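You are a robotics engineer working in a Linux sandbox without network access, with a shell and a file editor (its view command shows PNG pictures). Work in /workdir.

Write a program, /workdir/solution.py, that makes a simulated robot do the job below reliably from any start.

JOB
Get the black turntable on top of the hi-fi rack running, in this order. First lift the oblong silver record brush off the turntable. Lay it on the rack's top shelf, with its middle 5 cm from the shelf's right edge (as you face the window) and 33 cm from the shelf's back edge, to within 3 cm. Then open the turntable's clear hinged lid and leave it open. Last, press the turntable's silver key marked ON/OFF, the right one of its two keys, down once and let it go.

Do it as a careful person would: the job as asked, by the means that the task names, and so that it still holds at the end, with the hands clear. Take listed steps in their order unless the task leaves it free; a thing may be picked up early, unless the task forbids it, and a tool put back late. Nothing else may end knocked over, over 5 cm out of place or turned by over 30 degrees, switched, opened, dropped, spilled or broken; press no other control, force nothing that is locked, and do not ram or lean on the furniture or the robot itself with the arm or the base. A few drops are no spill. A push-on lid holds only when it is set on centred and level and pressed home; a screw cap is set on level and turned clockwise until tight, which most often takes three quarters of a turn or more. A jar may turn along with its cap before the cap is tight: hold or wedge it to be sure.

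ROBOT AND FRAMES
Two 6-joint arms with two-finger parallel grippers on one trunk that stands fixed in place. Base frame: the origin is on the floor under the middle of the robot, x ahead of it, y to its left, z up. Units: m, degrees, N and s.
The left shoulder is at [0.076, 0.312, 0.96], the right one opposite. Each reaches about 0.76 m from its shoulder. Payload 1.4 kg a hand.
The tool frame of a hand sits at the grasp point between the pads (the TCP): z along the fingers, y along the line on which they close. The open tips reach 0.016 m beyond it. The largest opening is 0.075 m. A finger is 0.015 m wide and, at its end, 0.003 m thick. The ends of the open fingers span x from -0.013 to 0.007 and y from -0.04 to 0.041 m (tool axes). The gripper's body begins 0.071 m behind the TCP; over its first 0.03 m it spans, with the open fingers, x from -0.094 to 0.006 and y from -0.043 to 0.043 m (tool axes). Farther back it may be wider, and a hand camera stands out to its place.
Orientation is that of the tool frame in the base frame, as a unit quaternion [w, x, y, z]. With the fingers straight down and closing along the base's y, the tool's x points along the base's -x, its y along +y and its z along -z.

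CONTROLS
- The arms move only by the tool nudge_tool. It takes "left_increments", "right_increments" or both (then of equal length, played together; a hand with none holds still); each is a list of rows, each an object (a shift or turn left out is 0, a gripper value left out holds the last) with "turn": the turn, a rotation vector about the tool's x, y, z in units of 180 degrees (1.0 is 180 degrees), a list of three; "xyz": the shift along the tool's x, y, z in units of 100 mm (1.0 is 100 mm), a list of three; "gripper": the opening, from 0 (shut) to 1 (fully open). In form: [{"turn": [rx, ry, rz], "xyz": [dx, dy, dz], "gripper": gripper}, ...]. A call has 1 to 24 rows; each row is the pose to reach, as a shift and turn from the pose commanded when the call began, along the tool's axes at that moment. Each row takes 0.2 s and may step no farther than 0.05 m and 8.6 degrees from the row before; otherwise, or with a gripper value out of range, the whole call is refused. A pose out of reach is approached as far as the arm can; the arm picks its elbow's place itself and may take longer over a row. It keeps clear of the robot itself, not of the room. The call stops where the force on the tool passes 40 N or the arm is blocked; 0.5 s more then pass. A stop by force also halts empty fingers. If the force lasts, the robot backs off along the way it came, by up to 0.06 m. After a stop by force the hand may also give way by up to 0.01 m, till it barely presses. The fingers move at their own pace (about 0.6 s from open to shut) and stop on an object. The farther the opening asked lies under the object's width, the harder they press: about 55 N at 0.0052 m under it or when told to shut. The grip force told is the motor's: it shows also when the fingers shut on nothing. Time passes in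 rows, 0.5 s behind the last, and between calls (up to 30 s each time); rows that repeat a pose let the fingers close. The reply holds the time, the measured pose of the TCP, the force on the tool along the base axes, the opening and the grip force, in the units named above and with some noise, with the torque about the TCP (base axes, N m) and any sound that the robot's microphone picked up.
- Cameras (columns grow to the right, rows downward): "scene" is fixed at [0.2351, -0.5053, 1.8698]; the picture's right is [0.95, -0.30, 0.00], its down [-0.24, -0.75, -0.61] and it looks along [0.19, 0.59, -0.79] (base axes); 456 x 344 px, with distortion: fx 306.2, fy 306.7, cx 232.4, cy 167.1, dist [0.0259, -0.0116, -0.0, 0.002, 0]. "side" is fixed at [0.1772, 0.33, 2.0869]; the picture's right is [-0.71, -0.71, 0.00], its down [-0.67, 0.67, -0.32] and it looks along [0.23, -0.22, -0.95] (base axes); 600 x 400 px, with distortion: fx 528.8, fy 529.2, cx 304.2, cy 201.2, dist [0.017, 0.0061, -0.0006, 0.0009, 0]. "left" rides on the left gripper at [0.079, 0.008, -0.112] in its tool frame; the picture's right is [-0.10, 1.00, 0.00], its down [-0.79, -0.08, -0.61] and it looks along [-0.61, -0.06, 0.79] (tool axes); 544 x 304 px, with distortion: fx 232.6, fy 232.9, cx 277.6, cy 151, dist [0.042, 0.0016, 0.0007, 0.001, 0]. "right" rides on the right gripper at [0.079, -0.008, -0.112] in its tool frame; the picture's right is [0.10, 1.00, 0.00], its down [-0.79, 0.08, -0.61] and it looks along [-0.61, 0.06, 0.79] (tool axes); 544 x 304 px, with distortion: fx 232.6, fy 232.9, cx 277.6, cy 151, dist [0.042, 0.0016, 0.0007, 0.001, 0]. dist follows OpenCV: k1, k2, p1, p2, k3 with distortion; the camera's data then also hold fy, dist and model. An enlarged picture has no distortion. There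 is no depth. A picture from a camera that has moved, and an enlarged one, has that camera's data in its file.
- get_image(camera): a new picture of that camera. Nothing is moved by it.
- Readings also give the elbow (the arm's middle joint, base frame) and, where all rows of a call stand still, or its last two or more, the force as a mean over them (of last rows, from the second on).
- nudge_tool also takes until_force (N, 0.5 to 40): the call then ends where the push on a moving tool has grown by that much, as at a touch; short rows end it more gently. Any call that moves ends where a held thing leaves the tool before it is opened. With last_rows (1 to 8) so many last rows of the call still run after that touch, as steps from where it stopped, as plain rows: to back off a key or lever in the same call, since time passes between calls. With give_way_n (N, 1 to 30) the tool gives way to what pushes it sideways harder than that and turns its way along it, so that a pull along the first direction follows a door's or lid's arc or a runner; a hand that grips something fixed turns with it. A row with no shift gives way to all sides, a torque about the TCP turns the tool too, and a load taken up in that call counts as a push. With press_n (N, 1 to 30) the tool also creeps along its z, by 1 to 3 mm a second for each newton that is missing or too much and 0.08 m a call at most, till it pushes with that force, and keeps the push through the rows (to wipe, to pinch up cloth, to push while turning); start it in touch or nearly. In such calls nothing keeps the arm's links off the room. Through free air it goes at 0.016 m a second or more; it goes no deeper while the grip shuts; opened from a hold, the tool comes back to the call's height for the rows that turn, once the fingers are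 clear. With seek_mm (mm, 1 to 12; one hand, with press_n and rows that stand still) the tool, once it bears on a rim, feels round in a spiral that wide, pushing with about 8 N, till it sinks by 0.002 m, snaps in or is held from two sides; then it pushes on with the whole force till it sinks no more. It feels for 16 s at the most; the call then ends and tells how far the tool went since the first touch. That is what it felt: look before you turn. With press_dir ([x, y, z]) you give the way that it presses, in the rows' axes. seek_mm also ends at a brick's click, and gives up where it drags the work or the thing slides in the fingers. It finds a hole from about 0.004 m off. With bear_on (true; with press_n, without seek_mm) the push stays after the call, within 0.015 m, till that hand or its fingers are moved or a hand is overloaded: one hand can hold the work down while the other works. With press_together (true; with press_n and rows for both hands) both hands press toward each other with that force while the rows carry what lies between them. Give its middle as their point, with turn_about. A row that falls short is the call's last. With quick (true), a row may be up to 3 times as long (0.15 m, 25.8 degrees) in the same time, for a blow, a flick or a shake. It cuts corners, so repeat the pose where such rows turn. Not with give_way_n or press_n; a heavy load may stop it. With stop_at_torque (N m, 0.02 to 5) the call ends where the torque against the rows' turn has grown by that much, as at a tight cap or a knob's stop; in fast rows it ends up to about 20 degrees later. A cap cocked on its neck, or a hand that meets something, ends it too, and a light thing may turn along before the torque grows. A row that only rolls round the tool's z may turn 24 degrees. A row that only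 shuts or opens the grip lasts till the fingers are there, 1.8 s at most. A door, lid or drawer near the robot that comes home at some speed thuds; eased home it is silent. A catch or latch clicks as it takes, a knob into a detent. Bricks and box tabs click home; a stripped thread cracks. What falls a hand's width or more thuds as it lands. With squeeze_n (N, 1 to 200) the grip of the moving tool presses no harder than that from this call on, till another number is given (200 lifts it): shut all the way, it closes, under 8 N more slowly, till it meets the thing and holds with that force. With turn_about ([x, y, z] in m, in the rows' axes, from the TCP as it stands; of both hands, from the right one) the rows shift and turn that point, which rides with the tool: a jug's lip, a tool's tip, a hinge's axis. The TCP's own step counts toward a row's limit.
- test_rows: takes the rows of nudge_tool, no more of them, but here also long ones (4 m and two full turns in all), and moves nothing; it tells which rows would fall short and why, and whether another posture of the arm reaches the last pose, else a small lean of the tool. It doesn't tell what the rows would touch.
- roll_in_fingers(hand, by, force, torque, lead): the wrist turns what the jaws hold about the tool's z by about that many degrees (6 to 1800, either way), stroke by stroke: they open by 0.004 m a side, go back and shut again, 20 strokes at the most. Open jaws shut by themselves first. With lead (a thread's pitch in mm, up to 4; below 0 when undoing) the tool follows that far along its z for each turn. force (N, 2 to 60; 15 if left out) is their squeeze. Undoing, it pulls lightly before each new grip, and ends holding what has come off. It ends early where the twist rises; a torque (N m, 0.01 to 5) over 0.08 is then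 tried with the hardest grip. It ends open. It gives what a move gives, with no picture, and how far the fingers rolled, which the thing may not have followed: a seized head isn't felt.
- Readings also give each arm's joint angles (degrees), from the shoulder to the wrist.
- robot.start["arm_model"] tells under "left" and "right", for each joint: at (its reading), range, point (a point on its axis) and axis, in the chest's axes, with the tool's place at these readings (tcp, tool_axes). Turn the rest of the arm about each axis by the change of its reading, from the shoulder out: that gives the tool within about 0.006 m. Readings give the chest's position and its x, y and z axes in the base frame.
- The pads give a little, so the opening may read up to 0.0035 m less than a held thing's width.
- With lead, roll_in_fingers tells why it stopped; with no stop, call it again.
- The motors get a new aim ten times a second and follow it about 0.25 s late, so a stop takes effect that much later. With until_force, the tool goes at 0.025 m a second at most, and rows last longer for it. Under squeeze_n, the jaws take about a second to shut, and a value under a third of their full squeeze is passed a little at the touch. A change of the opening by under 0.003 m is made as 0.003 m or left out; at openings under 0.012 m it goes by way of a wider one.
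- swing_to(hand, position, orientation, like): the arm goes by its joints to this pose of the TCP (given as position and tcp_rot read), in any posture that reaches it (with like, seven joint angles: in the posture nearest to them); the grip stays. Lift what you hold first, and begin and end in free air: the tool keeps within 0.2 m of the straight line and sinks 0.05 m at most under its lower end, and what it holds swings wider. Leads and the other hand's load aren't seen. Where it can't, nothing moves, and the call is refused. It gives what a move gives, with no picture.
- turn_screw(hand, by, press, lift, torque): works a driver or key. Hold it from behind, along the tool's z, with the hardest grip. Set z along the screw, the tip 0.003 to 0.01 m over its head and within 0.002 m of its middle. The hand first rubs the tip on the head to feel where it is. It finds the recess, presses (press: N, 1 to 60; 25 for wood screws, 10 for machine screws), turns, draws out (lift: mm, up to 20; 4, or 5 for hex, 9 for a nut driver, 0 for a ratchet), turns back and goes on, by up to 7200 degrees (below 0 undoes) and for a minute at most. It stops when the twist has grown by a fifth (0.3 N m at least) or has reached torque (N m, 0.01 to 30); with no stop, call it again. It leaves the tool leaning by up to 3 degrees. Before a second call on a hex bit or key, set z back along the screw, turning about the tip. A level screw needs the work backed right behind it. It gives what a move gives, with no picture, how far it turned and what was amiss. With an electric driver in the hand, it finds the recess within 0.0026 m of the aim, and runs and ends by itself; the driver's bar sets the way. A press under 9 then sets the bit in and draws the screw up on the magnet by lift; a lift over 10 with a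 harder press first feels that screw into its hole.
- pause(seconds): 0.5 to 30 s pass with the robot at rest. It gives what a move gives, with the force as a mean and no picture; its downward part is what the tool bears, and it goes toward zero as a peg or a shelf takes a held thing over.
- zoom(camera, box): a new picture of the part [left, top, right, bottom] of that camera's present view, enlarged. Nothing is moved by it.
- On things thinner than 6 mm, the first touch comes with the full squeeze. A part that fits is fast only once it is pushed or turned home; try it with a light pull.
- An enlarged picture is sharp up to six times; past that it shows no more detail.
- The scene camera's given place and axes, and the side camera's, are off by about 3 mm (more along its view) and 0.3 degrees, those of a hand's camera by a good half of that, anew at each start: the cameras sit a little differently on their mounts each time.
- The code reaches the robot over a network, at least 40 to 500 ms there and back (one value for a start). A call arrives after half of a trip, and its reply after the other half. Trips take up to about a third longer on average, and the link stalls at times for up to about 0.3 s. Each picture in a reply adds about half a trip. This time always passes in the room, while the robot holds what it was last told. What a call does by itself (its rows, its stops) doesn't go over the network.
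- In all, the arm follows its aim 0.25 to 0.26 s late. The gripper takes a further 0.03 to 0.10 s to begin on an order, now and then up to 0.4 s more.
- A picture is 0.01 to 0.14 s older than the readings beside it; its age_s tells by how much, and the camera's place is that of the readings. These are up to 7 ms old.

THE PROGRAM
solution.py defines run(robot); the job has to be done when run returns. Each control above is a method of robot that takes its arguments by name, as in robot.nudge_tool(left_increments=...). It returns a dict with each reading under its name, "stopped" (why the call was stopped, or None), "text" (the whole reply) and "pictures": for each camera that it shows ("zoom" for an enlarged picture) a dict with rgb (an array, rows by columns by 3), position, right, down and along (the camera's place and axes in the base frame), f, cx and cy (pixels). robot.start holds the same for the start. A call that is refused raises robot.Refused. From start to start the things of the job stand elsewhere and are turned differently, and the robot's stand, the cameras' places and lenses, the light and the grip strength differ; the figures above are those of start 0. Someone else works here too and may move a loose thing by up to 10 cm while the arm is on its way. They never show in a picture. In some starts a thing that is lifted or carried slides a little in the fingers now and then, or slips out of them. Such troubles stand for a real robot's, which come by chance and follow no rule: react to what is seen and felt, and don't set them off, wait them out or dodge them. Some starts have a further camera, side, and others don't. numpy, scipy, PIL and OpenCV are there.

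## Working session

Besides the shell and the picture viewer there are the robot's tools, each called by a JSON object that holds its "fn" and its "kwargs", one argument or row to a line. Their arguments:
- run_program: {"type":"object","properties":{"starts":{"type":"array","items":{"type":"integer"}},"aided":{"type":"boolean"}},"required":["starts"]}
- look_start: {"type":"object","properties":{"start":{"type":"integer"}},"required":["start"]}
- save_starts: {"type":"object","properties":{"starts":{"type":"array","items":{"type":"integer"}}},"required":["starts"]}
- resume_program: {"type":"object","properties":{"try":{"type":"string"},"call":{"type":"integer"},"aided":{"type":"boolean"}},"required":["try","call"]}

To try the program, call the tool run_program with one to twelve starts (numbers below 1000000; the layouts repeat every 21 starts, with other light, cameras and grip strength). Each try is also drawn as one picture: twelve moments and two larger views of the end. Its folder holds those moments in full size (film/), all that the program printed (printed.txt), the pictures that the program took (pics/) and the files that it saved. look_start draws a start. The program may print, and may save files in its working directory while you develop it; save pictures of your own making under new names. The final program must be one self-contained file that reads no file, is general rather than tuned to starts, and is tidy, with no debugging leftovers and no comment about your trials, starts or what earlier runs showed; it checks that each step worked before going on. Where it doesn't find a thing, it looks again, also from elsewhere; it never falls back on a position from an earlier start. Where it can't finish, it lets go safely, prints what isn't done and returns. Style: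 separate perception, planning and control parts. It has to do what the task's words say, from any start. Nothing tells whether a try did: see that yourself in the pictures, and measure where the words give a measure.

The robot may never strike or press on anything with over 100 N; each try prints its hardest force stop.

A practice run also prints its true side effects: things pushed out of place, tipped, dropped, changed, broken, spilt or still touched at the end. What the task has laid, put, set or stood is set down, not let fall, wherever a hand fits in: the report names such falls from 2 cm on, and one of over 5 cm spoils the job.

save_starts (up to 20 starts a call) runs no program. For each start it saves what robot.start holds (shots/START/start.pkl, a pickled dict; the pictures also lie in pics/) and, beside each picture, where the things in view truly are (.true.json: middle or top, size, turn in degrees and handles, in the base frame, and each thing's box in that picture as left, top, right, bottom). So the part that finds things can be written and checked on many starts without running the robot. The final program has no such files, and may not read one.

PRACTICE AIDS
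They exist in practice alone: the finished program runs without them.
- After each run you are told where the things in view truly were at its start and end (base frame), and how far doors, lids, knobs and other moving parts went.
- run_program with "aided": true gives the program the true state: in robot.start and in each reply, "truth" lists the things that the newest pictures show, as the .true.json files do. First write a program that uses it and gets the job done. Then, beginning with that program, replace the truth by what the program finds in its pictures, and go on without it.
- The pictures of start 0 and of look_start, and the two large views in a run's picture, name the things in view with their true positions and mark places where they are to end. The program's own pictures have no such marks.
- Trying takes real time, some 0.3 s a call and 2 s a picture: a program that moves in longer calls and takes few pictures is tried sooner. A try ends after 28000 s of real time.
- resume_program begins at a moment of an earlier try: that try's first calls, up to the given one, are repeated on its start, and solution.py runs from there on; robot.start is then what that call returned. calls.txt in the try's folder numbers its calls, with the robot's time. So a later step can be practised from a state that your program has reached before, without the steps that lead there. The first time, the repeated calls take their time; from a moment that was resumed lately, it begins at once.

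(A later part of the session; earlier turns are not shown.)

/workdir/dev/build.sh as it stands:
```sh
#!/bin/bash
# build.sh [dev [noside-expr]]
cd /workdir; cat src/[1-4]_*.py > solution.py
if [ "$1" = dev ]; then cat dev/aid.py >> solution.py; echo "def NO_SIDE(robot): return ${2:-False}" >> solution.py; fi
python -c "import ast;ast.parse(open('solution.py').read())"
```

{"fn": "resume_program", "kwargs": {
  "try": "034_start2063",
  "call": 21,
  "aided": true
}}

```text
start 2063: the program ran to its end; ended at 33 s after 0 calls; force stops 0; side effects: carbon brush on the floor; carbon brush was dropped, not set down; picture: runs/035_start2063/film.png
truly, at the start (base frame, m): carbon record brush middle [0.508, 0.135, 1.062], turned 0.0 degrees; turntable lid middle [0.571, 0.254, 1.028], turned to -0.0 degrees (shut 0.0, open 75.0); black turntable start key middle [0.415, 0.089, 0.98], slid to -0.0 (shut 0.0, open 0.002); brass weight middle [0.415, 0.436, 0.986], turned -90.0 degrees; fir cone middle [0.451, -0.478, 0.967], turned -96.0 degrees; stylus box lid middle [0.459, 0.537, 0.916], turned to -0.0 degrees (shut 0.0, open 105.0); stylus box middle [0.46, 0.537, 0.899], turned -90.0 degrees; fir cone middle [0.399, -0.605, 0.965], turned 76.0 degrees; right speaker grille middle [0.373, -0.549, 0.639], turned -102.0 degrees; right loudspeaker middle [0.491, -0.574, 0.638], turned -102.0 degrees; red ornament middle [0.4, 0.001, 0.649], turned -90.0 degrees; black turntable speed key middle [0.415, 0.129, 0.98], slid to -0.0 (shut 0.0, open 0.002); record middle [0.59, 0.304, 0.995], turned -90.0 degrees; black turntable platter middle [0.59, 0.304, 0.981], turned to -0.0 degrees (shut 0.0, open 360.0); disc player power key middle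 [0.398, 0.435, 0.675], slid to -0.0 (shut 0.0, open 0.002); disc player next key middle [0.398, 0.066, 0.701], slid to -0.0 (shut 0.0, open 0.002)
truly, at the end (base frame, m): carbon record brush middle [1.069, -0.742, 0.023], turned -2.0 degrees; turntable lid middle [0.571, 0.254, 1.028], turned to -0.0 degrees (shut 0.0, open 75.0); black turntable start key middle [0.415, 0.089, 0.98], slid to -0.0 (shut 0.0, open 0.002); black turntable speed key middle [0.415, 0.129, 0.98], slid to -0.0 (shut 0.0, open 0.002); fir cone middle [0.451, -0.478, 0.967], turned -96.0 degrees; black turntable cue lever middle [0.632, 0.074, 0.985], turned to -0.0 degrees (shut 0.0, open 50.0); black turntable arm tube middle [0.686, 0.104, 1.022], turned to -0.1 degrees (shut 0.0, open 14.0); black turntable tonearm middle [0.693, 0.104, 1.016], turned to 0.0 degrees (shut 0.0, open 51.0); fir cone middle [0.399, -0.605, 0.965], turned 76.0 degrees; black turntable middle [0.577, 0.254, 0.952], turned -90.0 degrees; record middle [0.59, 0.304, 0.995], turned -90.0 degrees; black turntable platter middle [0.59, 0.304, 0.981], turned to -0.0 degrees (shut 0.0, open 360.0); disc player next key middle [0.398, 0.066, 0.701], slid to -0.0 (shut 0.0, open 0.002); disc player back key middle [0.398, 0.102, 0.701], slid to -0.0 (shut 0.0, open 0.002); disc player stop key middle [0.398, 0.142, 0.701], slid to -0.0 (shut 0.0, open 0.002)
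truly, parts that move: turntable lid turns from 0 (shut) to 75 (open) degrees: -0 at the start, -0 to -0 on the way, -0 at the end; black turntable start key slides from 0 (shut) to 2 (open) mm: -0 at the start, -0 to -0 on the way, -0 at the end; stylus box lid turns from 0 (shut) to 105 (open) degrees: -0 at the start, -0 to -0 on the way, -0 at the end; black turntable speed key slides from 0 (shut) to 2 (open) mm: -0 at the start, -0 to -0 on the way, -0 at the end; black turntable platter turns from 0 (shut) to 360 (open) degrees: -0 at the start, -0 to -0 on the way, -0 at the end; disc player power key slides from 0 (shut) to 2 (open) mm: -0 at the start, -0 to -0 on the way, -0 at the end; disc player next key slides from 0 (shut) to 2 (open) mm: -0 at the start, -0 to -0 on the way, -0 at the end; disc player back key slides from 0 (shut) to 2 (open) mm: -0 at the start, -0 to -0 on the way, -0 at the end
time_s: 32.6
left_position: [0.4469, -0.0134, 1.1063]
left_tcp_rot: [0.464, -0.091, 0.879, 0.05]
left_wrist_force: [0.1, -0.5, 1.0]
left_torque: [-0.02, -0.01, 0.01]
left_opening: 0.0
left_finger_force: 0.1
left_joint angles: [50.6, 36.1, 0.0, 38.1, 71.9, 137.3, 47.3]
left_elbow: [0.1709, 0.1638, 1.1732]
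right_position: [0.3166, -0.2993, 1.038]
right_tcp_rot: [0.256, -0.001, 0.967, -0.001]
right_wrist_force: [0.4, 0.3, -0.1]
right_torque: [-0.02, 0.02, 0.03]
right_opening: 0.0751
right_finger_force: 0.1
right_joint angles: [0.2, -19.7, 0.0, 109.7, 60.3, 90.0, 0.0]
right_elbow: [-0.0092, -0.3, 1.2091]
left joints allow a turn about the tool's z of: [30.0, -70.0]
chest position: [-0.0001, 0.0,
[([1.068, -0.741, 0.025], 166)]
```

```bash
cd /workdir; dev/build.sh; cmp solution.py dev/final_v4.py && echo restored
```

```text
restored
```

```bash
cd /workdir && cmp solution.py dev/final_v4.py && echo same && wc -l solution.py && python3 -m py_compile solution.py && grep -nE "open\(|pickle|truth|TODO|debug|start [0-9]|trial" solution.py | head -20; ls
```

```text
same
1391 solution.py
__pycache__
dev
pics
runs
shots
solution.py
src
start0
v
```

{"fn": "run_program", "kwargs": {
  "starts": [2069,2070,2071,2073,2075,2076,2078,2087,2089],
  "aided": false
}}

```text
start 2069: the program ran to its end; ended at 232 s after 155 calls; force stops 0; side effects: none; picture: runs/036_start2069/film.png
truly, at the start (base frame, m): carbon record brush middle [0.561, 0.048, 1.062], turned 0.0 degrees; turntable lid middle [0.571, 0.254, 1.028], turned to -0.0 degrees (shut 0.0, open 75.0); black turntable start key middle [0.415, 0.089, 0.98], slid to -0.0 (shut 0.0, open 0.002); brass weight middle [0.415, 0.436, 0.986], turned -90.0 degrees; fir cone middle [0.451, -0.478, 0.967], turned -96.0 degrees; stylus box lid middle [0.459, 0.537, 0.916], turned to -0.0 degrees (shut 0.0, open 105.0); stylus box middle [0.46, 0.537, 0.899], turned -90.0 degrees; fir cone middle [0.399, -0.605, 0.965], turned 76.0 degrees; right speaker grille middle [0.373, -0.549, 0.639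], turned -102.0 degrees; black turntable speed key middle [0.415, 0.129, 0.98], slid to -0.0 (shut 0.0, open 0.002); red ornament middle [0.4, 0.001, 0.649], turned -90.0 degrees; right loudspeaker middle [0.491, -0.574, 0.638], turned -102.0 degrees; record middle [0.59, 0.304, 0.995], turned -90.0 degrees; black turntable platter middle [0.59, 0.304, 0.981], turned to -0.0 degrees (shut 0.0, open 360.0); disc player power key middle [0.398, 0.435, 0.675], slid to -0.0 (shut 0.0, open 0.002); disc player next key middle [0.398, 0.066, 0.701], slid to -0.0 (shut 0.0, open 0.002)
truly, at the end (base frame, m): carbon record brush middle [0.477, -0.037, 0.904], turned 17.0 degrees; turntable lid middle [0.762, 0.254, 1.188], turned to 74.4 degrees (shut 0.0, open 75.0); black turntable start key middle [0.415, 0.089, 0.98], slid to -0.0 (shut 0.0, open 0.002); fir cone middle [0.451, -0.478, 0.967], turned -96.0 degrees; brass weight middle [0.415, 0.436, 0.986], turned -90.0 degrees; fir cone middle [0.399, -0.605, 0.965], turned 76.0 degrees; stylus box lid middle [0.459, 0.537, 0.916], turned to -0.0 degrees (shut 0.0, open 105.0); stylus box middle [0.46, 0.537, 0.899], turned -90.0 degrees; black turntable speed key middle [0.415, 0.129, 0.98], slid to -0.0 (shut 0.0, open 0.002)
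truly, parts that move: turntable lid turns from 0 (shut) to 75 (open) degrees: -0 at the start, -0 to 74.4 on the way, 74.4 at the end; black turntable start key slides from 0 (shut) to 2 (open) mm: -0 at the start, -0 to 2 on the way, -0 at the end; stylus box lid turns from 0 (shut) to 105 (open) degrees: -0 at the start, -0 to -0 on the way, -0 at the end; black turntable speed key slides from 0 (shut) to 2 (open) mm: -0 at the start, -0 to -0 on the way, -0 at the end; black turntable platter turns from 0 (shut) to 360 (open) degrees: -0 at the start, -0 to 1172.8 on the way, 1172.8 at the end; disc player power key slides from 0 (shut) to 2 (open) mm: -0 at the start, -0 to -0 on the way, -0 at the end; disc player next key slides from 0 (shut) to 2 (open) mm: -0 at the start, -0 to -0 on the way, -0 at the end; disc player back key slides from 0 (shut) to 2 (open) mm: -0 at the start, -0 to -0 on the way, -0 at the end
Done: the brush lies on the shelf, the lid is open and the turntable runs.

start 2070: the program ran to its end; ended at 217 s after 134 calls; force stops 0; side effects: none; picture: runs/036_start2070/film.png
truly, at the start (base frame, m): carbon record brush middle [0.533, 0.176, 1.062], turned 0.0 degrees; turntable lid middle [0.571, 0.254, 1.028], turned to -0.0 degrees (shut 0.0, open 75.0); black turntable start key middle [0.415, 0.089, 0.98], slid to -0.0 (shut 0.0, open 0.002); brass weight middle [0.415, 0.436, 0.986], turned -90.0 degrees; fir cone middle [0.451, -0.478, 0.967], turned -96.0 degrees; stylus box lid middle [0.459, 0.537, 0.916], turned to -0.0 degrees (shut 0.0, open 105.0); stylus box middle [0.46, 0.537, 0.899], turned -90.0 degrees; fir cone middle [0.399, -0.605, 0.965], turned 76.0 degrees; right speaker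 grille middle [0.373, -0.549, 0.639], turned -102.0 degrees; right loudspeaker middle [0.491, -0.574, 0.638], turned -102.0 degrees; red ornament middle [0.4, 0.001, 0.649], turned -90.0 degrees; black turntable speed key middle [0.415, 0.129, 0.98], slid to -0.0 (shut 0.0, open 0.002); record middle [0.59, 0.304, 0.995], turned -90.0 degrees; black turntable platter middle [0.59, 0.304, 0.981], turned to -0.0 degrees (shut 0.0, open 360.0); disc player power key middle [0.398, 0.435, 0.675], slid to -0.0 (shut 0.0, open 0.002); disc player next key middle [0.398, 0.066, 0.701], slid to -0.0 (shut 0.0, open 0.002)
truly, at the end (base frame, m): carbon record brush middle [0.475, -0.044, 0.904], turned 15.0 degrees; turntable lid middle [0.755, 0.254, 1.187], turned to 72.3 degrees (shut 0.0, open 75.0); black turntable start key middle [0.415, 0.089, 0.98], slid to -0.0 (shut 0.0, open 0.002); fir cone middle [0.451, -0.478, 0.967], turned -96.0 degrees; brass weight middle [0.415, 0.436, 0.986], turned -90.0 degrees; fir cone middle [0.399, -0.605, 0.965], turned 76.0 degrees; stylus box lid middle [0.459, 0.537, 0.916], turned to -0.0 degrees (shut 0.0, open 105.0); black turntable speed key middle [0.415, 0.129, 0.98], slid to -0.0 (shut 0.0, open 0.002)
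truly, parts that move: turntable lid turns from 0 (shut) to 75 (open) degrees: -0 at the start, -0 to 72.3 on the way, 72.3 at the end; black turntable start key slides from 0 (shut) to 2 (open) mm: -0 at the start, -0 to 2 on the way, -0 at the end; stylus box lid turns from 0 (shut) to 105 (open) degrees: -0 at the start, -0 to -0 on the way, -0 at the end; black turntable speed key slides from 0 (shut) to 2 (open) mm: -0 at the start, -0 to -0 on the way, -0 at the end; black turntable platter turns from 0 (shut) to 360 (open) degrees: -0 at the start, -0 to 947.8 on the way, 947.8 at the end; disc player power key slides from 0 (shut) to 2 (open) mm: -0 at the start, -0 to -0 on the way, -0 at the end; disc player next key slides from 0 (shut) to 2 (open) mm: -0 at the start, -0 to -0 on the way, -0 at the end; disc player back key slides from 0 (shut) to 2 (open) mm: -0 at the start, -0 to -0 on the way, -0 at the end
Done: the brush lies on the shelf, the lid is open and the turntable runs.

start 2071: the program ran to its end; ended at 198 s after 130 calls; force stops 0; side effects: none; picture: runs/036_start2071/film.png
truly, at the start (base frame, m): carbon record brush middle [0.482, 0.271, 1.062], turned 0.0 degrees; turntable lid middle [0.571, 0.254, 1.028], turned to -0.0 degrees (shut 0.0, open 75.0); black turntable start key middle [0.415, 0.089, 0.98], slid to -0.0 (shut 0.0, open 0.002); brass weight middle [0.415, 0.436, 0.986], turned -90.0 degrees; fir cone middle [0.451, -0.478, 0.967], turned -96.0 degrees; stylus box lid middle [0.459, 0.537, 0.916], turned to -0.0 degrees (shut 0.0, open 105.0); stylus box middle [0.46, 0.537, 0.899], turned -90.0 degrees; fir cone middle [0.399, -0.605, 0.965], turned 76.0 degrees; right speaker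 grille middle [0.373, -0.549, 0.639], turned -102.0 degrees; black turntable speed key middle [0.415, 0.129, 0.98], slid to -0.0 (shut 0.0, open 0.002); right loudspeaker middle [0.491, -0.574, 0.638], turned -102.0 degrees; red ornament middle [0.4, 0.001, 0.649], turned -90.0 degrees; record middle [0.59, 0.304, 0.995], turned -90.0 degrees; black turntable platter middle [0.59, 0.304, 0.981], turned to -0.0 degrees (shut 0.0, open 360.0); disc player power key middle [0.398, 0.435, 0.675], slid to -0.0 (shut 0.0, open 0.002); disc player next key middle [0.398, 0.066, 0.701], slid to -0.0 (shut 0.0, open 0.002)
truly, at the end (base frame, m): carbon record brush middle [0.475, -0.047, 0.904], turned 15.0 degrees; turntable lid middle [0.758, 0.254, 1.188], turned to 73.1 degrees (shut 0.0, open 75.0); black turntable start key middle [0.415, 0.089, 0.98], slid to -0.0 (shut 0.0, open 0.002); fir cone middle [0.451, -0.478, 0.967], turned -96.0 degrees; brass weight middle [0.415, 0.436, 0.986], turned -90.0 degrees; fir cone middle [0.399, -0.605, 0.965], turned 76.0 degrees; stylus box lid middle [0.459, 0.537, 0.916], turned to -0.0 degrees (shut 0.0, open 105.0); stylus box middle [0.46, 0.537, 0.899], turned -90.0 degrees; black turntable speed key middle [0.415, 0.129, 0.98], slid to -0.0 (shut 0.0, open 0.002)
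truly, parts that move: turntable lid turns from 0 (shut) to 75 (open) degrees: -0 at the start, -0 to 73.1 on the way, 73.1 at the end; black turntable start key slides from 0 (shut) to 2 (open) mm: -0 at the start, -0 to 2 on the way, -0 at the end; stylus box lid turns from 0 (shut) to 105 (open) degrees: -0 at the start, -0 to -0 on the way, -0 at the end; black turntable speed key slides from 0 (shut) to 2 (open) mm: -0 at the start, -0 to -0 on the way, -0 at the end; black turntable platter turns from 0 (shut) to 360 (open) degrees: -0 at the start, -0 to 795.8 on the way, 795.8 at the end; disc player power key slides from 0 (shut) to 2 (open) mm: -0 at the start, -0 to -0 on the way, -0 at the end; disc player next key slides from 0 (shut) to 2 (open) mm: -0 at the start, -0 to -0 on the way, -0 at the end; disc player back key slides from 0 (shut) to 2 (open) mm: -0 at the start, -0 to -0 on the way, -0 at the end
Done: the brush lies on the shelf, the lid is open and the turntable runs.

start 2073: the program ran to its end; ended at 193 s after 130 calls; force stops 0; side effects: none; picture: runs/036_start2073/film.png
truly, at the start (base frame, m): carbon record brush middle [0.459, 0.093, 1.062], turned 0.0 degrees; turntable lid middle [0.571, 0.254, 1.028], turned to -0.0 degrees (shut 0.0, open 75.0); black turntable start key middle [0.415, 0.089, 0.98], slid to -0.0 (shut 0.0, open 0.002); brass weight middle [0.415, 0.436, 0.986], turned -90.0 degrees; fir cone middle [0.451, -0.478, 0.967], turned -96.0 degrees; stylus box lid middle [0.459, 0.537, 0.916], turned to -0.0 degrees (shut 0.0, open 105.0); stylus box middle [0.46, 0.537, 0.899], turned -90.0 degrees; fir cone middle [0.399, -0.605, 0.965], turned 76.0 degrees; right speaker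 grille middle [0.373, -0.549, 0.639], turned -102.0 degrees; black turntable speed key middle [0.415, 0.129, 0.98], slid to -0.0 (shut 0.0, open 0.002); right loudspeaker middle [0.491, -0.574, 0.638], turned -102.0 degrees; red ornament middle [0.4, 0.001, 0.649], turned -90.0 degrees; record middle [0.59, 0.304, 0.995], turned -90.0 degrees; black turntable platter middle [0.59, 0.304, 0.981], turned to -0.0 degrees (shut 0.0, open 360.0); disc player power key middle [0.398, 0.435, 0.675], slid to -0.0 (shut 0.0, open 0.002); disc tray middle [0.491, 0.375, 0.726], slid to 0.0 (shut 0.0, open 0.15)
truly, at the end (base frame, m): carbon record brush middle [0.481, -0.037, 0.904], turned 26.0 degrees; turntable lid middle [0.76, 0.254, 1.188], turned to 73.8 degrees (shut 0.0, open 75.0); black turntable start key middle [0.415, 0.089, 0.98], slid to -0.0 (shut 0.0, open 0.002); fir cone middle [0.451, -0.478, 0.967], turned -96.0 degrees; brass weight middle [0.415, 0.436, 0.986], turned -90.0 degrees; fir cone middle [0.399, -0.605, 0.965], turned 76.0 degrees; stylus box lid middle [0.459, 0.537, 0.916], turned to -0.0 degrees (shut 0.0, open 105.0); black turntable speed key middle [0.415, 0.129, 0.98], slid to -0.0 (shut 0.0, open 0.002)
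truly, parts that move: turntable lid turns from 0 (shut) to 75 (open) degrees: -0 at the start, -0 to 73.8 on the way, 73.8 at the end; black turntable start key slides from 0 (shut) to 2 (open) mm: -0 at the start, -0 to 2 on the way, -0 at the end; stylus box lid turns from 0 (shut) to 105 (open) degrees: -0 at the start, -0 to -0 on the way, -0 at the end; black turntable speed key slides from 0 (shut) to 2 (open) mm: -0 at the start, -0 to -0 on the way, -0 at the end; black turntable platter turns from 0 (shut) to 360 (open) degrees: -0 at the start, -0 to 799.8 on the way, 799.8 at the end; disc player power key slides from 0 (shut) to 2 (open) mm: -0 at the start, -0 to -0 on the way, -0 at the end; disc tray slides from 0 (shut) to 150 (open) mm: 0 at the start, 0 to 0 on the way, 0 at the end; disc player next key slides from 0 (shut) to 2 (open) mm: -0 at the start, -0 to -0 on the way, -0 at the end
Done: the brush lies on the shelf, the lid is open and the turntable runs.

start 2075: the program ran to its end; ended at 186 s after 130 calls; force stops 0; side effects: none; picture: runs/036_start2075/film.png
truly, at the start (base frame, m): carbon record brush middle [0.513, 0.053, 1.062], turned 0.0 degrees; turntable lid middle [0.571, 0.254, 1.028], turned to -0.0 degrees (shut 0.0, open 75.0); black turntable start key middle [0.415, 0.089, 0.98], slid to -0.0 (shut 0.0, open 0.002); brass weight middle [0.415, 0.436, 0.986], turned -90.0 degrees; fir cone middle [0.451, -0.478, 0.967], turned -96.0 degrees; stylus box lid middle [0.459, 0.537, 0.916], turned to -0.0 degrees (shut 0.0, open 105.0); stylus box middle [0.46, 0.537, 0.899], turned -90.0 degrees; fir cone middle [0.399, -0.605, 0.965], turned 76.0 degrees; right speaker grille middle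 [0.373, -0.549, 0.639], turned -102.0 degrees; right loudspeaker middle [0.491, -0.574, 0.638], turned -102.0 degrees; red ornament middle [0.4, 0.001, 0.649], turned -90.0 degrees; black turntable speed key middle [0.415, 0.129, 0.98], slid to -0.0 (shut 0.0, open 0.002); record middle [0.59, 0.304, 0.995], turned -90.0 degrees; black turntable platter middle [0.59, 0.304, 0.981], turned to -0.0 degrees (shut 0.0, open 360.0); disc player power key middle [0.398, 0.435, 0.675], slid to -0.0 (shut 0.0, open 0.002); disc player next key middle [0.398, 0.066, 0.701], slid to -0.0 (shut 0.0, open 0.002)
truly, at the end (base frame, m): carbon record brush middle [0.474, -0.041, 0.904], turned 26.0 degrees; turntable lid middle [0.753, 0.254, 1.187], turned to 71.7 degrees (shut 0.0, open 75.0); black turntable start key middle [0.415, 0.089, 0.98], slid to -0.0 (shut 0.0, open 0.002); fir cone middle [0.451, -0.478, 0.967], turned -96.0 degrees; brass weight middle [0.415, 0.436, 0.986], turned -90.0 degrees; fir cone middle [0.399, -0.605, 0.965], turned 76.0 degrees; stylus box lid middle [0.459, 0.537, 0.916], turned to -0.0 degrees (shut 0.0, open 105.0); stylus box middle [0.46, 0.537, 0.899], turned -90.0 degrees; black turntable speed key middle [0.415, 0.129, 0.98], slid to -0.0 (shut 0.0, open 0.002)
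truly, parts that move: turntable lid turns from 0 (shut) to 75 (open) degrees: -0 at the start, -0 to 71.7 on the way, 71.7 at the end; black turntable start key slides from 0 (shut) to 2 (open) mm: -0 at the start, -0 to 2 on the way, -0 at the end; stylus box lid turns from 0 (shut) to 105 (open) degrees: -0 at the start, -0 to -0 on the way, -0 at the end; black turntable speed key slides from 0 (shut) to 2 (open) mm: -0 at the start, -0 to -0 on the way, -0 at the end; black turntable platter turns from 0 (shut) to 360 (open) degrees: -0 at the start, -0 to 821.8 on the way, 821.8 at the end; disc player power key slides from 0 (shut) to 2 (open) mm: -0 at the start, -0 to -0 on the way, -0 at the end; disc player next key slides from 0 (shut) to 2 (open) mm: -0 at the start, -0 to -0 on the way, -0 at the end; disc player back key slides from 0 (shut) to 2 (open) mm: -0 at the start, -0 to -0 on the way, -0 at the end
Done: the brush lies on the shelf, the lid is open and the turntable runs.

start 2076: the program ran to its end; ended at 222 s after 159 calls; force stops 0; side effects: none; picture: runs/036_start2076/film.png
truly, at the start (base frame, m): carbon record brush middle [0.504, 0.085, 1.062], turned 0.0 degrees; turntable lid middle [0.571, 0.254, 1.028], turned to -0.0 degrees (shut 0.0, open 75.0); black turntable start key middle [0.415, 0.089, 0.98], slid to -0.0 (shut 0.0, open 0.002); brass weight middle [0.415, 0.436, 0.986], turned -90.0 degrees; fir cone middle [0.451, -0.478, 0.967], turned -96.0 degrees; stylus box lid middle [0.459, 0.537, 0.916], turned to -0.0 degrees (shut 0.0, open 105.0); stylus box middle [0.46, 0.537, 0.899], turned -90.0 degrees; right speaker grille middle [0.373, -0.549, 0.639], turned -102.0 degrees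; right loudspeaker middle [0.491, -0.574, 0.638], turned -102.0 degrees; red ornament middle [0.4, 0.001, 0.649], turned -90.0 degrees; black turntable speed key middle [0.415, 0.129, 0.98], slid to -0.0 (shut 0.0, open 0.002); disc player power key middle [0.398, 0.435, 0.675], slid to -0.0 (shut 0.0, open 0.002); record middle [0.59, 0.304, 0.995], turned -90.0 degrees; black turntable platter middle [0.59, 0.304, 0.981], turned to -0.0 degrees (shut 0.0, open 360.0); disc player next key middle [0.398, 0.066, 0.701], slid to -0.0 (shut 0.0, open 0.002); disc tray middle [0.491, 0.375, 0.726], slid to 0.0 (shut 0.0, open 0.15)
truly, at the end (base frame, m): carbon record brush middle [0.461, -0.047, 0.904], turned 28.0 degrees; turntable lid middle [0.749, 0.254, 1.187], turned to 70.7 degrees (shut 0.0, open 75.0); black turntable start key middle [0.415, 0.089, 0.98], slid to -0.0 (shut 0.0, open 0.002); fir cone middle [0.451, -0.478, 0.967], turned -96.0 degrees; fir cone middle [0.399, -0.605, 0.965], turned 76.0 degrees; brass weight middle [0.415, 0.436, 0.986], turned -90.0 degrees; stylus box lid middle [0.459, 0.537, 0.916], turned to -0.0 degrees (shut 0.0, open 105.0); stylus box middle [0.46, 0.537, 0.899], turned -90.0 degrees; black turntable speed key middle [0.415, 0.129, 0.98], slid to -0.0 (shut 0.0, open 0.002)
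truly, parts that move: turntable lid turns from 0 (shut) to 75 (open) degrees: -0 at the start, -0 to 70.7 on the way, 70.7 at the end; black turntable start key slides from 0 (shut) to 2 (open) mm: -0 at the start, -0 to 2 on the way, -0 at the end; stylus box lid turns from 0 (shut) to 105 (open) degrees: -0 at the start, -0 to -0 on the way, -0 at the end; black turntable speed key slides from 0 (shut) to 2 (open) mm: -0 at the start, -0 to -0 on the way, -0 at the end; disc player power key slides from 0 (shut) to 2 (open) mm: -0 at the start, -0 to -0 on the way, -0 at the end; black turntable platter turns from 0 (shut) to 360 (open) degrees: -0 at the start, -0 to 799.8 on the way, 799.8 at the end; disc player next key slides from 0 (shut) to 2 (open) mm: -0 at the start, -0 to -0 on the way, -0 at the end; disc tray slides from 0 (shut) to 150 (open) mm: 0 at the start, 0 to 0 on the way, 0 at the end
Done: the brush lies on the shelf, the lid is open and the turntable runs.

start 2078: the program ran to its end; ended at 211 s after 151 calls; force stops 0; side effects: none; picture: runs/036_start2078/film.png
truly, at the start (base frame, m): carbon record brush middle [0.611, 0.077, 1.062], turned 0.0 degrees; turntable lid middle [0.621, 0.204, 1.028], turned to -0.0 degrees (shut 0.0, open 75.0); black turntable start key middle [0.465, 0.039, 0.98], slid to -0.0 (shut 0.0, open 0.002); brass weight middle [0.465, 0.386, 0.986], turned -90.0 degrees; fir cone middle [0.501, -0.528, 0.967], turned -96.0 degrees; stylus box lid middle [0.509, 0.487, 0.916], turned to -0.0 degrees (shut 0.0, open 105.0); stylus box middle [0.51, 0.487, 0.899], turned -90.0 degrees; red ornament middle [0.45, -0.049, 0.649], turned -90.0 degrees; disc player next key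 middle [0.448, 0.016, 0.701], slid to -0.0 (shut 0.0, open 0.002); right speaker grille middle [0.423, -0.599, 0.639], turned -102.0 degrees; black turntable speed key middle [0.465, 0.079, 0.98], slid to -0.0 (shut 0.0, open 0.002); disc player back key middle [0.448, 0.052, 0.701], slid to -0.0 (shut 0.0, open 0.002); disc player power key middle [0.448, 0.385, 0.675], slid to -0.0 (shut 0.0, open 0.002); right loudspeaker middle [0.541, -0.624, 0.638], turned -102.0 degrees; disc player stop key middle [0.448, 0.092, 0.701], slid to -0.0 (shut 0.0, open 0.002); black turntable cue lever middle [0.682, 0.024, 0.985], turned to -0.0 degrees (shut 0.0, open 50.0)
truly, at the end (base frame, m): carbon record brush middle [0.525, -0.091, 0.904], turned 26.0 degrees; turntable lid middle [0.801, 0.204, 1.187], turned to 71.1 degrees (shut 0.0, open 75.0); black turntable start key middle [0.465, 0.039, 0.98], slid to -0.0 (shut 0.0, open 0.002); fir cone middle [0.501, -0.528, 0.967], turned -96.0 degrees; brass weight middle [0.465, 0.386, 0.986], turned -90.0 degrees; stylus box lid middle [0.509, 0.487, 0.916], turned to -0.0 degrees (shut 0.0, open 105.0); stylus box middle [0.51, 0.487, 0.899], turned -90.0 degrees; fir cone middle [0.449, -0.655, 0.965], turned 76.0 degrees; black turntable speed key middle [0.465, 0.079, 0.98], slid to -0.0 (shut 0.0, open 0.002)
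truly, parts that move: turntable lid turns from 0 (shut) to 75 (open) degrees: -0 at the start, -0 to 71.1 on the way, 71.1 at the end; black turntable start key slides from 0 (shut) to 2 (open) mm: -0 at the start, -0 to 2 on the way, -0 at the end; stylus box lid turns from 0 (shut) to 105 (open) degrees: -0 at the start, -0 to -0 on the way, -0 at the end; disc player next key slides from 0 (shut) to 2 (open) mm: -0 at the start, -0 to -0 on the way, -0 at the end; black turntable speed key slides from 0 (shut) to 2 (open) mm: -0 at the start, -0 to -0 on the way, -0 at the end; disc player back key slides from 0 (shut) to 2 (open) mm: -0 at the start, -0 to -0 on the way, -0 at the end; disc player power key slides from 0 (shut) to 2 (open) mm: -0 at the start, -0 to -0 on the way, -0 at the end; disc player stop key slides from 0 (shut) to 2 (open) mm: -0 at the start, -0 to -0 on the way, -0 at the end
Done: the brush lies on the shelf, the lid is open and the turntable runs.

start 2087: the program ran to its end; ended at 186 s after 132 calls; force stops 0; side effects: none; picture: runs/036_start2087/film.png
truly, at the start (base frame, m): carbon record brush middle [0.554, -0.119, 1.062], turned -45.0 degrees; turntable lid middle [0.654, -0.154, 1.028], turned to -0.0 degrees (shut 0.0, open 75.0); black turntable start key middle [0.427, -0.16, 0.98], slid to -0.0 (shut 0.0, open 0.002); red ornament middle [0.354, -0.211, 0.649], turned -135.0 degrees; black turntable cue lever middle [0.57, -0.324, 0.985], turned to -0.0 degrees (shut 0.0, open 50.0); black turntable speed key middle [0.455, -0.132, 0.98], slid to -0.0 (shut 0.0, open 0.002); brass weight middle [0.672, 0.086, 0.986], turned -135.0 degrees; black turntable arm tube middle [0.629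, -0.341, 1.022], turned to -0.1 degrees (shut 0.0, open 14.0); black turntable tonearm middle [0.634, -0.346, 1.016], turned to -0.0 degrees (shut 0.0, open 51.0); fir cone middle [0.619, -0.004, 0.791], turned -131.0 degrees; disc player pause key middle [0.479, -0.083, 0.701], slid to -0.0 (shut 0.0, open 0.002); disc player open key middle [0.543, -0.02, 0.701], slid to -0.0 (shut 0.0, open 0.002); disc player play key middle [0.508, -0.055, 0.701], slid to -0.0 (shut 0.0, open 0.002); stylus box lid middle [0.775, 0.126, 0.916], turned to -0.0 degrees (shut 0.0, open 105.0); black turntable middle [0.658, -0.158, 0.952], turned -135.0 degrees; fir cone middle [0.606, -0.094, 0.79], turned -138.0 degrees
truly, at the end (base frame, m): carbon record brush middle [0.385, -0.296, 0.904], turned -18.0 degrees; turntable lid middle [0.787, -0.286, 1.188], turned to 73.3 degrees (shut 0.0, open 75.0); black turntable start key middle [0.427, -0.16, 0.98], slid to -0.0 (shut 0.0, open 0.002); black turntable cue lever middle [0.57, -0.324, 0.985], turned to -0.0 degrees (shut 0.0, open 50.0); black turntable arm tube middle [0.629, -0.341, 1.022], turned to -0.1 degrees (shut 0.0, open 14.0); brass weight middle [0.672, 0.086, 0.986], turned -135.0 degrees; black turntable speed key middle [0.455, -0.132, 0.98], slid to -0.0 (shut 0.0, open 0.002); black turntable tonearm middle [0.634, -0.346, 1.016], turned to 0.0 degrees (shut 0.0, open 51.0)
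truly, parts that move: turntable lid turns from 0 (shut) to 75 (open) degrees: -0 at the start, -0 to 73.3 on the way, 73.3 at the end; black turntable start key slides from 0 (shut) to 2 (open) mm: -0 at the start, -0 to 2 on the way, -0 at the end; black turntable cue lever turns from 0 (shut) to 50 (open) degrees: -0 at the start, -0 to -0 on the way, -0 at the end; black turntable speed key slides from 0 (shut) to 2 (open) mm: -0 at the start, -0 to -0 on the way, -0 at the end; black turntable arm tube turns from 0 (shut) to 14 (open) degrees: -0.1 at the start, -0.1 to -0.1 on the way, -0.1 at the end; black turntable tonearm turns from 0 (shut) to 51 (open) degrees: -0 at the start, -0 to -0 on the way, 0 at the end; disc player pause key slides from 0 (shut) to 2 (open) mm: -0 at the start, -0 to -0 on the way, -0 at the end; disc player open key slides from 0 (shut) to 2 (open) mm: -0 at the start, -0 to -0 on the way, -0 at the end
Done: the brush lies on the shelf, the lid is open and the turntable runs.

start 2089: the program ran to its end; ended at 191 s after 127 calls; force stops 0; side effects: none; picture: runs/036_start2089/film.png
truly, at the start (base frame, m): carbon record brush middle [0.558, 0.074, 1.062], turned 0.0 degrees; turntable lid middle [0.621, 0.204, 1.028], turned to -0.0 degrees (shut 0.0, open 75.0); black turntable start key middle [0.465, 0.039, 0.98], slid to -0.0 (shut 0.0, open 0.002); brass weight middle [0.465, 0.386, 0.986], turned -90.0 degrees; fir cone middle [0.501, -0.528, 0.967], turned -96.0 degrees; stylus box lid middle [0.509, 0.487, 0.916], turned to -0.0 degrees (shut 0.0, open 105.0); stylus box middle [0.51, 0.487, 0.899], turned -90.0 degrees; red ornament middle [0.45, -0.049, 0.649], turned -90.0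 degrees; disc player next key middle [0.448, 0.016, 0.701], slid to -0.0 (shut 0.0, open 0.002); right speaker grille middle [0.423, -0.599, 0.639], turned -102.0 degrees; black turntable speed key middle [0.465, 0.079, 0.98], slid to -0.0 (shut 0.0, open 0.002); disc player back key middle [0.448, 0.052, 0.701], slid to -0.0 (shut 0.0, open 0.002); disc player power key middle [0.448, 0.385, 0.675], slid to -0.0 (shut 0.0, open 0.002); right loudspeaker middle [0.541, -0.624, 0.638], turned -102.0 degrees; disc player stop key middle [0.448, 0.092, 0.701], slid to -0.0 (shut 0.0, open 0.002); black turntable cue lever middle [0.682, 0.024, 0.985], turned to -0.0 degrees (shut 0.0, open 50.0)
truly, at the end (base frame, m): carbon record brush middle [0.519, -0.088, 0.904], turned 30.0 degrees; turntable lid middle [0.803, 0.204, 1.187], turned to 71.8 degrees (shut 0.0, open 75.0); black turntable start key middle [0.465, 0.039, 0.98], slid to -0.0 (shut 0.0, open 0.002); brass weight middle [0.465, 0.386, 0.986], turned -90.0 degrees; fir cone middle [0.501, -0.528, 0.967], turned -96.0 degrees; stylus box lid middle [0.509, 0.487, 0.916], turned to -0.0 degrees (shut 0.0, open 105.0); stylus box middle [0.51, 0.487, 0.899], turned -90.0 degrees; black turntable speed key middle [0.465, 0.079, 0.98], slid to -0.0 (shut 0.0, open 0.002)
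truly, parts that move: turntable lid turns from 0 (shut) to 75 (open) degrees: -0 at the start, -0 to 71.8 on the way, 71.8 at the end; black turntable start key slides from 0 (shut) to 2 (open) mm: -0 at the start, -0 to 2 on the way, -0 at the end; stylus box lid turns from 0 (shut) to 105 (open) degrees: -0 at the start, -0 to -0 on the way, -0 at the end; disc player next key slides from 0 (shut) to 2 (open) mm: -0 at the start, -0 to -0 on the way, -0 at the end; black turntable speed key slides from 0 (shut) to 2 (open) mm: -0 at the start, -0 to -0 on the way, -0 at the end; disc player back key slides from 0 (shut) to 2 (open) mm: -0 at the start, -0 to -0 on the way, -0 at the end; disc player power key slides from 0 (shut) to 2 (open) mm: -0 at the start, -0 to -0 on the way, -0 at the end; disc player stop key slides from 0 (shut) to 2 (open) mm: -0 at the start, -0 to -0 on the way, -0 at the end
Done: the brush lies on the shelf, the lid is open and the turntable runs.
```

```bash
cd /workdir
python3 - <<'E'
import math
A,B,C=(0.470,-0.040),(0.520,-0.090),(0.375,-0.290)
r={2069:((0.477,-0.037),A),2070:((0.475,-0.044),A),2071:((0.475,-0.047),A),2073:((0.481,-0.037),A),2075:((0.474,-0.041),A),2076:((0.461,-0.047),A),2078:((0.525,-0.091),B),2087:((0.385,-0.296),C),2089:((0.519,-0.088),B)}
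for k,(p,g) in r.items(): print(k, round(1000*math.dist(p,g),1),'mm')
E
for d in runs/036_*; do echo "== $d"; cat $d/printed.txt; grep -ciE "left the tool|blocked|refused" $d/calls.txt; grep -iE "left the tool|blocked|refused|thud" $d/calls.txt | cut -c1-220; done; ls runs/036_start2069; head -c 1200 runs/036_start2069/calls.txt; cmp solution.py dev/final_v4.py && echo same
```

```text
2069 7.6 mm
2070 6.4 mm
2071 8.6 mm
2073 11.4 mm
2075 4.1 mm
2076 11.4 mm
2078 5.1 mm
2087 11.7 mm
2089 2.2 mm
== runs/036_start2069
Done: the brush lies on the shelf, the lid is open and the turntable runs.
0
== runs/036_start2070
Done: the brush lies on the shelf, the lid is open and the turntable runs.
0
== runs/036_start2071
Done: the brush lies on the shelf, the lid is open and the turntable runs.
0
== runs/036_start2073
Done: the brush lies on the shelf, the lid is open and the turntable runs.
0
== runs/036_start2075
Done: the brush lies on the shelf, the lid is open and the turntable runs.
0
== runs/036_start2076
Done: the brush lies on the shelf, the lid is open and the turntable runs.
0
== runs/036_start2078
Done: the brush lies on the shelf, the lid is open and the turntable runs.
0
== runs/036_start2087
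Done: the brush lies on the shelf, the lid is open and the turntable runs.
0
== runs/036_start2089
Done: the brush lies on the shelf, the lid is open and the turntable runs.
0
calls.txt
film
film.png
pics
printed.txt
solution.py
1 0.1 s get_image
2 2.1 s get_image
3 8.1 s nudge_tool
4 11.6 s nudge_tool
5 11.7 s zoom
6 11.9 s zoom
7 12.2 s zoom
8 12.3 s zoom
9 12.6 s zoom
10 12.7 s zoom
11 16.0 s zoom
12 16.1 s zoom
13 22.3 s nudge_tool
14 25.6 s nudge_tool
15 25.6 s get_image
16 27.6 s nudge_tool
17 30.6 s nudge_tool
18 30.6 s get_image
19 32.0 s nudge_tool
20 32.0 s get_image
21 37.4 s nudge_tool
22 38.8 s nudge_tool
23 39.8 s nudge_tool
24 40.8 s nudge_tool
25 41.8 s nudge_tool
26 42.8 s nudge_tool
27 43.7 s nudge_tool
28 44.7 s nudge_tool
29 45.7 s nudge_tool
30 46.7 s nudge_tool
31 47.9 s nudge_tool
32 49.1 s nudge_tool
33 49.2 s get_image
34 55.0 s nudge_tool
35 60.3 s nudge_tool
36 60.3 s zoom
37 60.5 s zoom
38 60.8 s zoom
39 60.9 s zoom
40 68.6 s nudge_tool
41 70.2 s nudge_tool
42 71.6 s nudge_tool
43 72.4 s nudge_tool
44 73.2 s nudge_tool
45 74.0 s nudge_tool
46 74.8 s nudge_tool
47 75.5 s nudge_tool
48 76.5 s nudge_tool
49 77.3 s nudge_tool
50 78.1 s nudge_tool
51 78.9 s nudge_tool
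52 79.7 s nudge_tool
53 80.5 s nudge_tool
54 81.2 s nudge_tool
55 82.0 s nudge_tool
56 82.8 s nudge_tool
57 83.6 s nudge_tool
58 84.4 s nudge_tool
59 85.2 s nudge_tool
60 86.0 s nudge_tool
61 86.8 s nudge_tool
62 87.6 ssame
```

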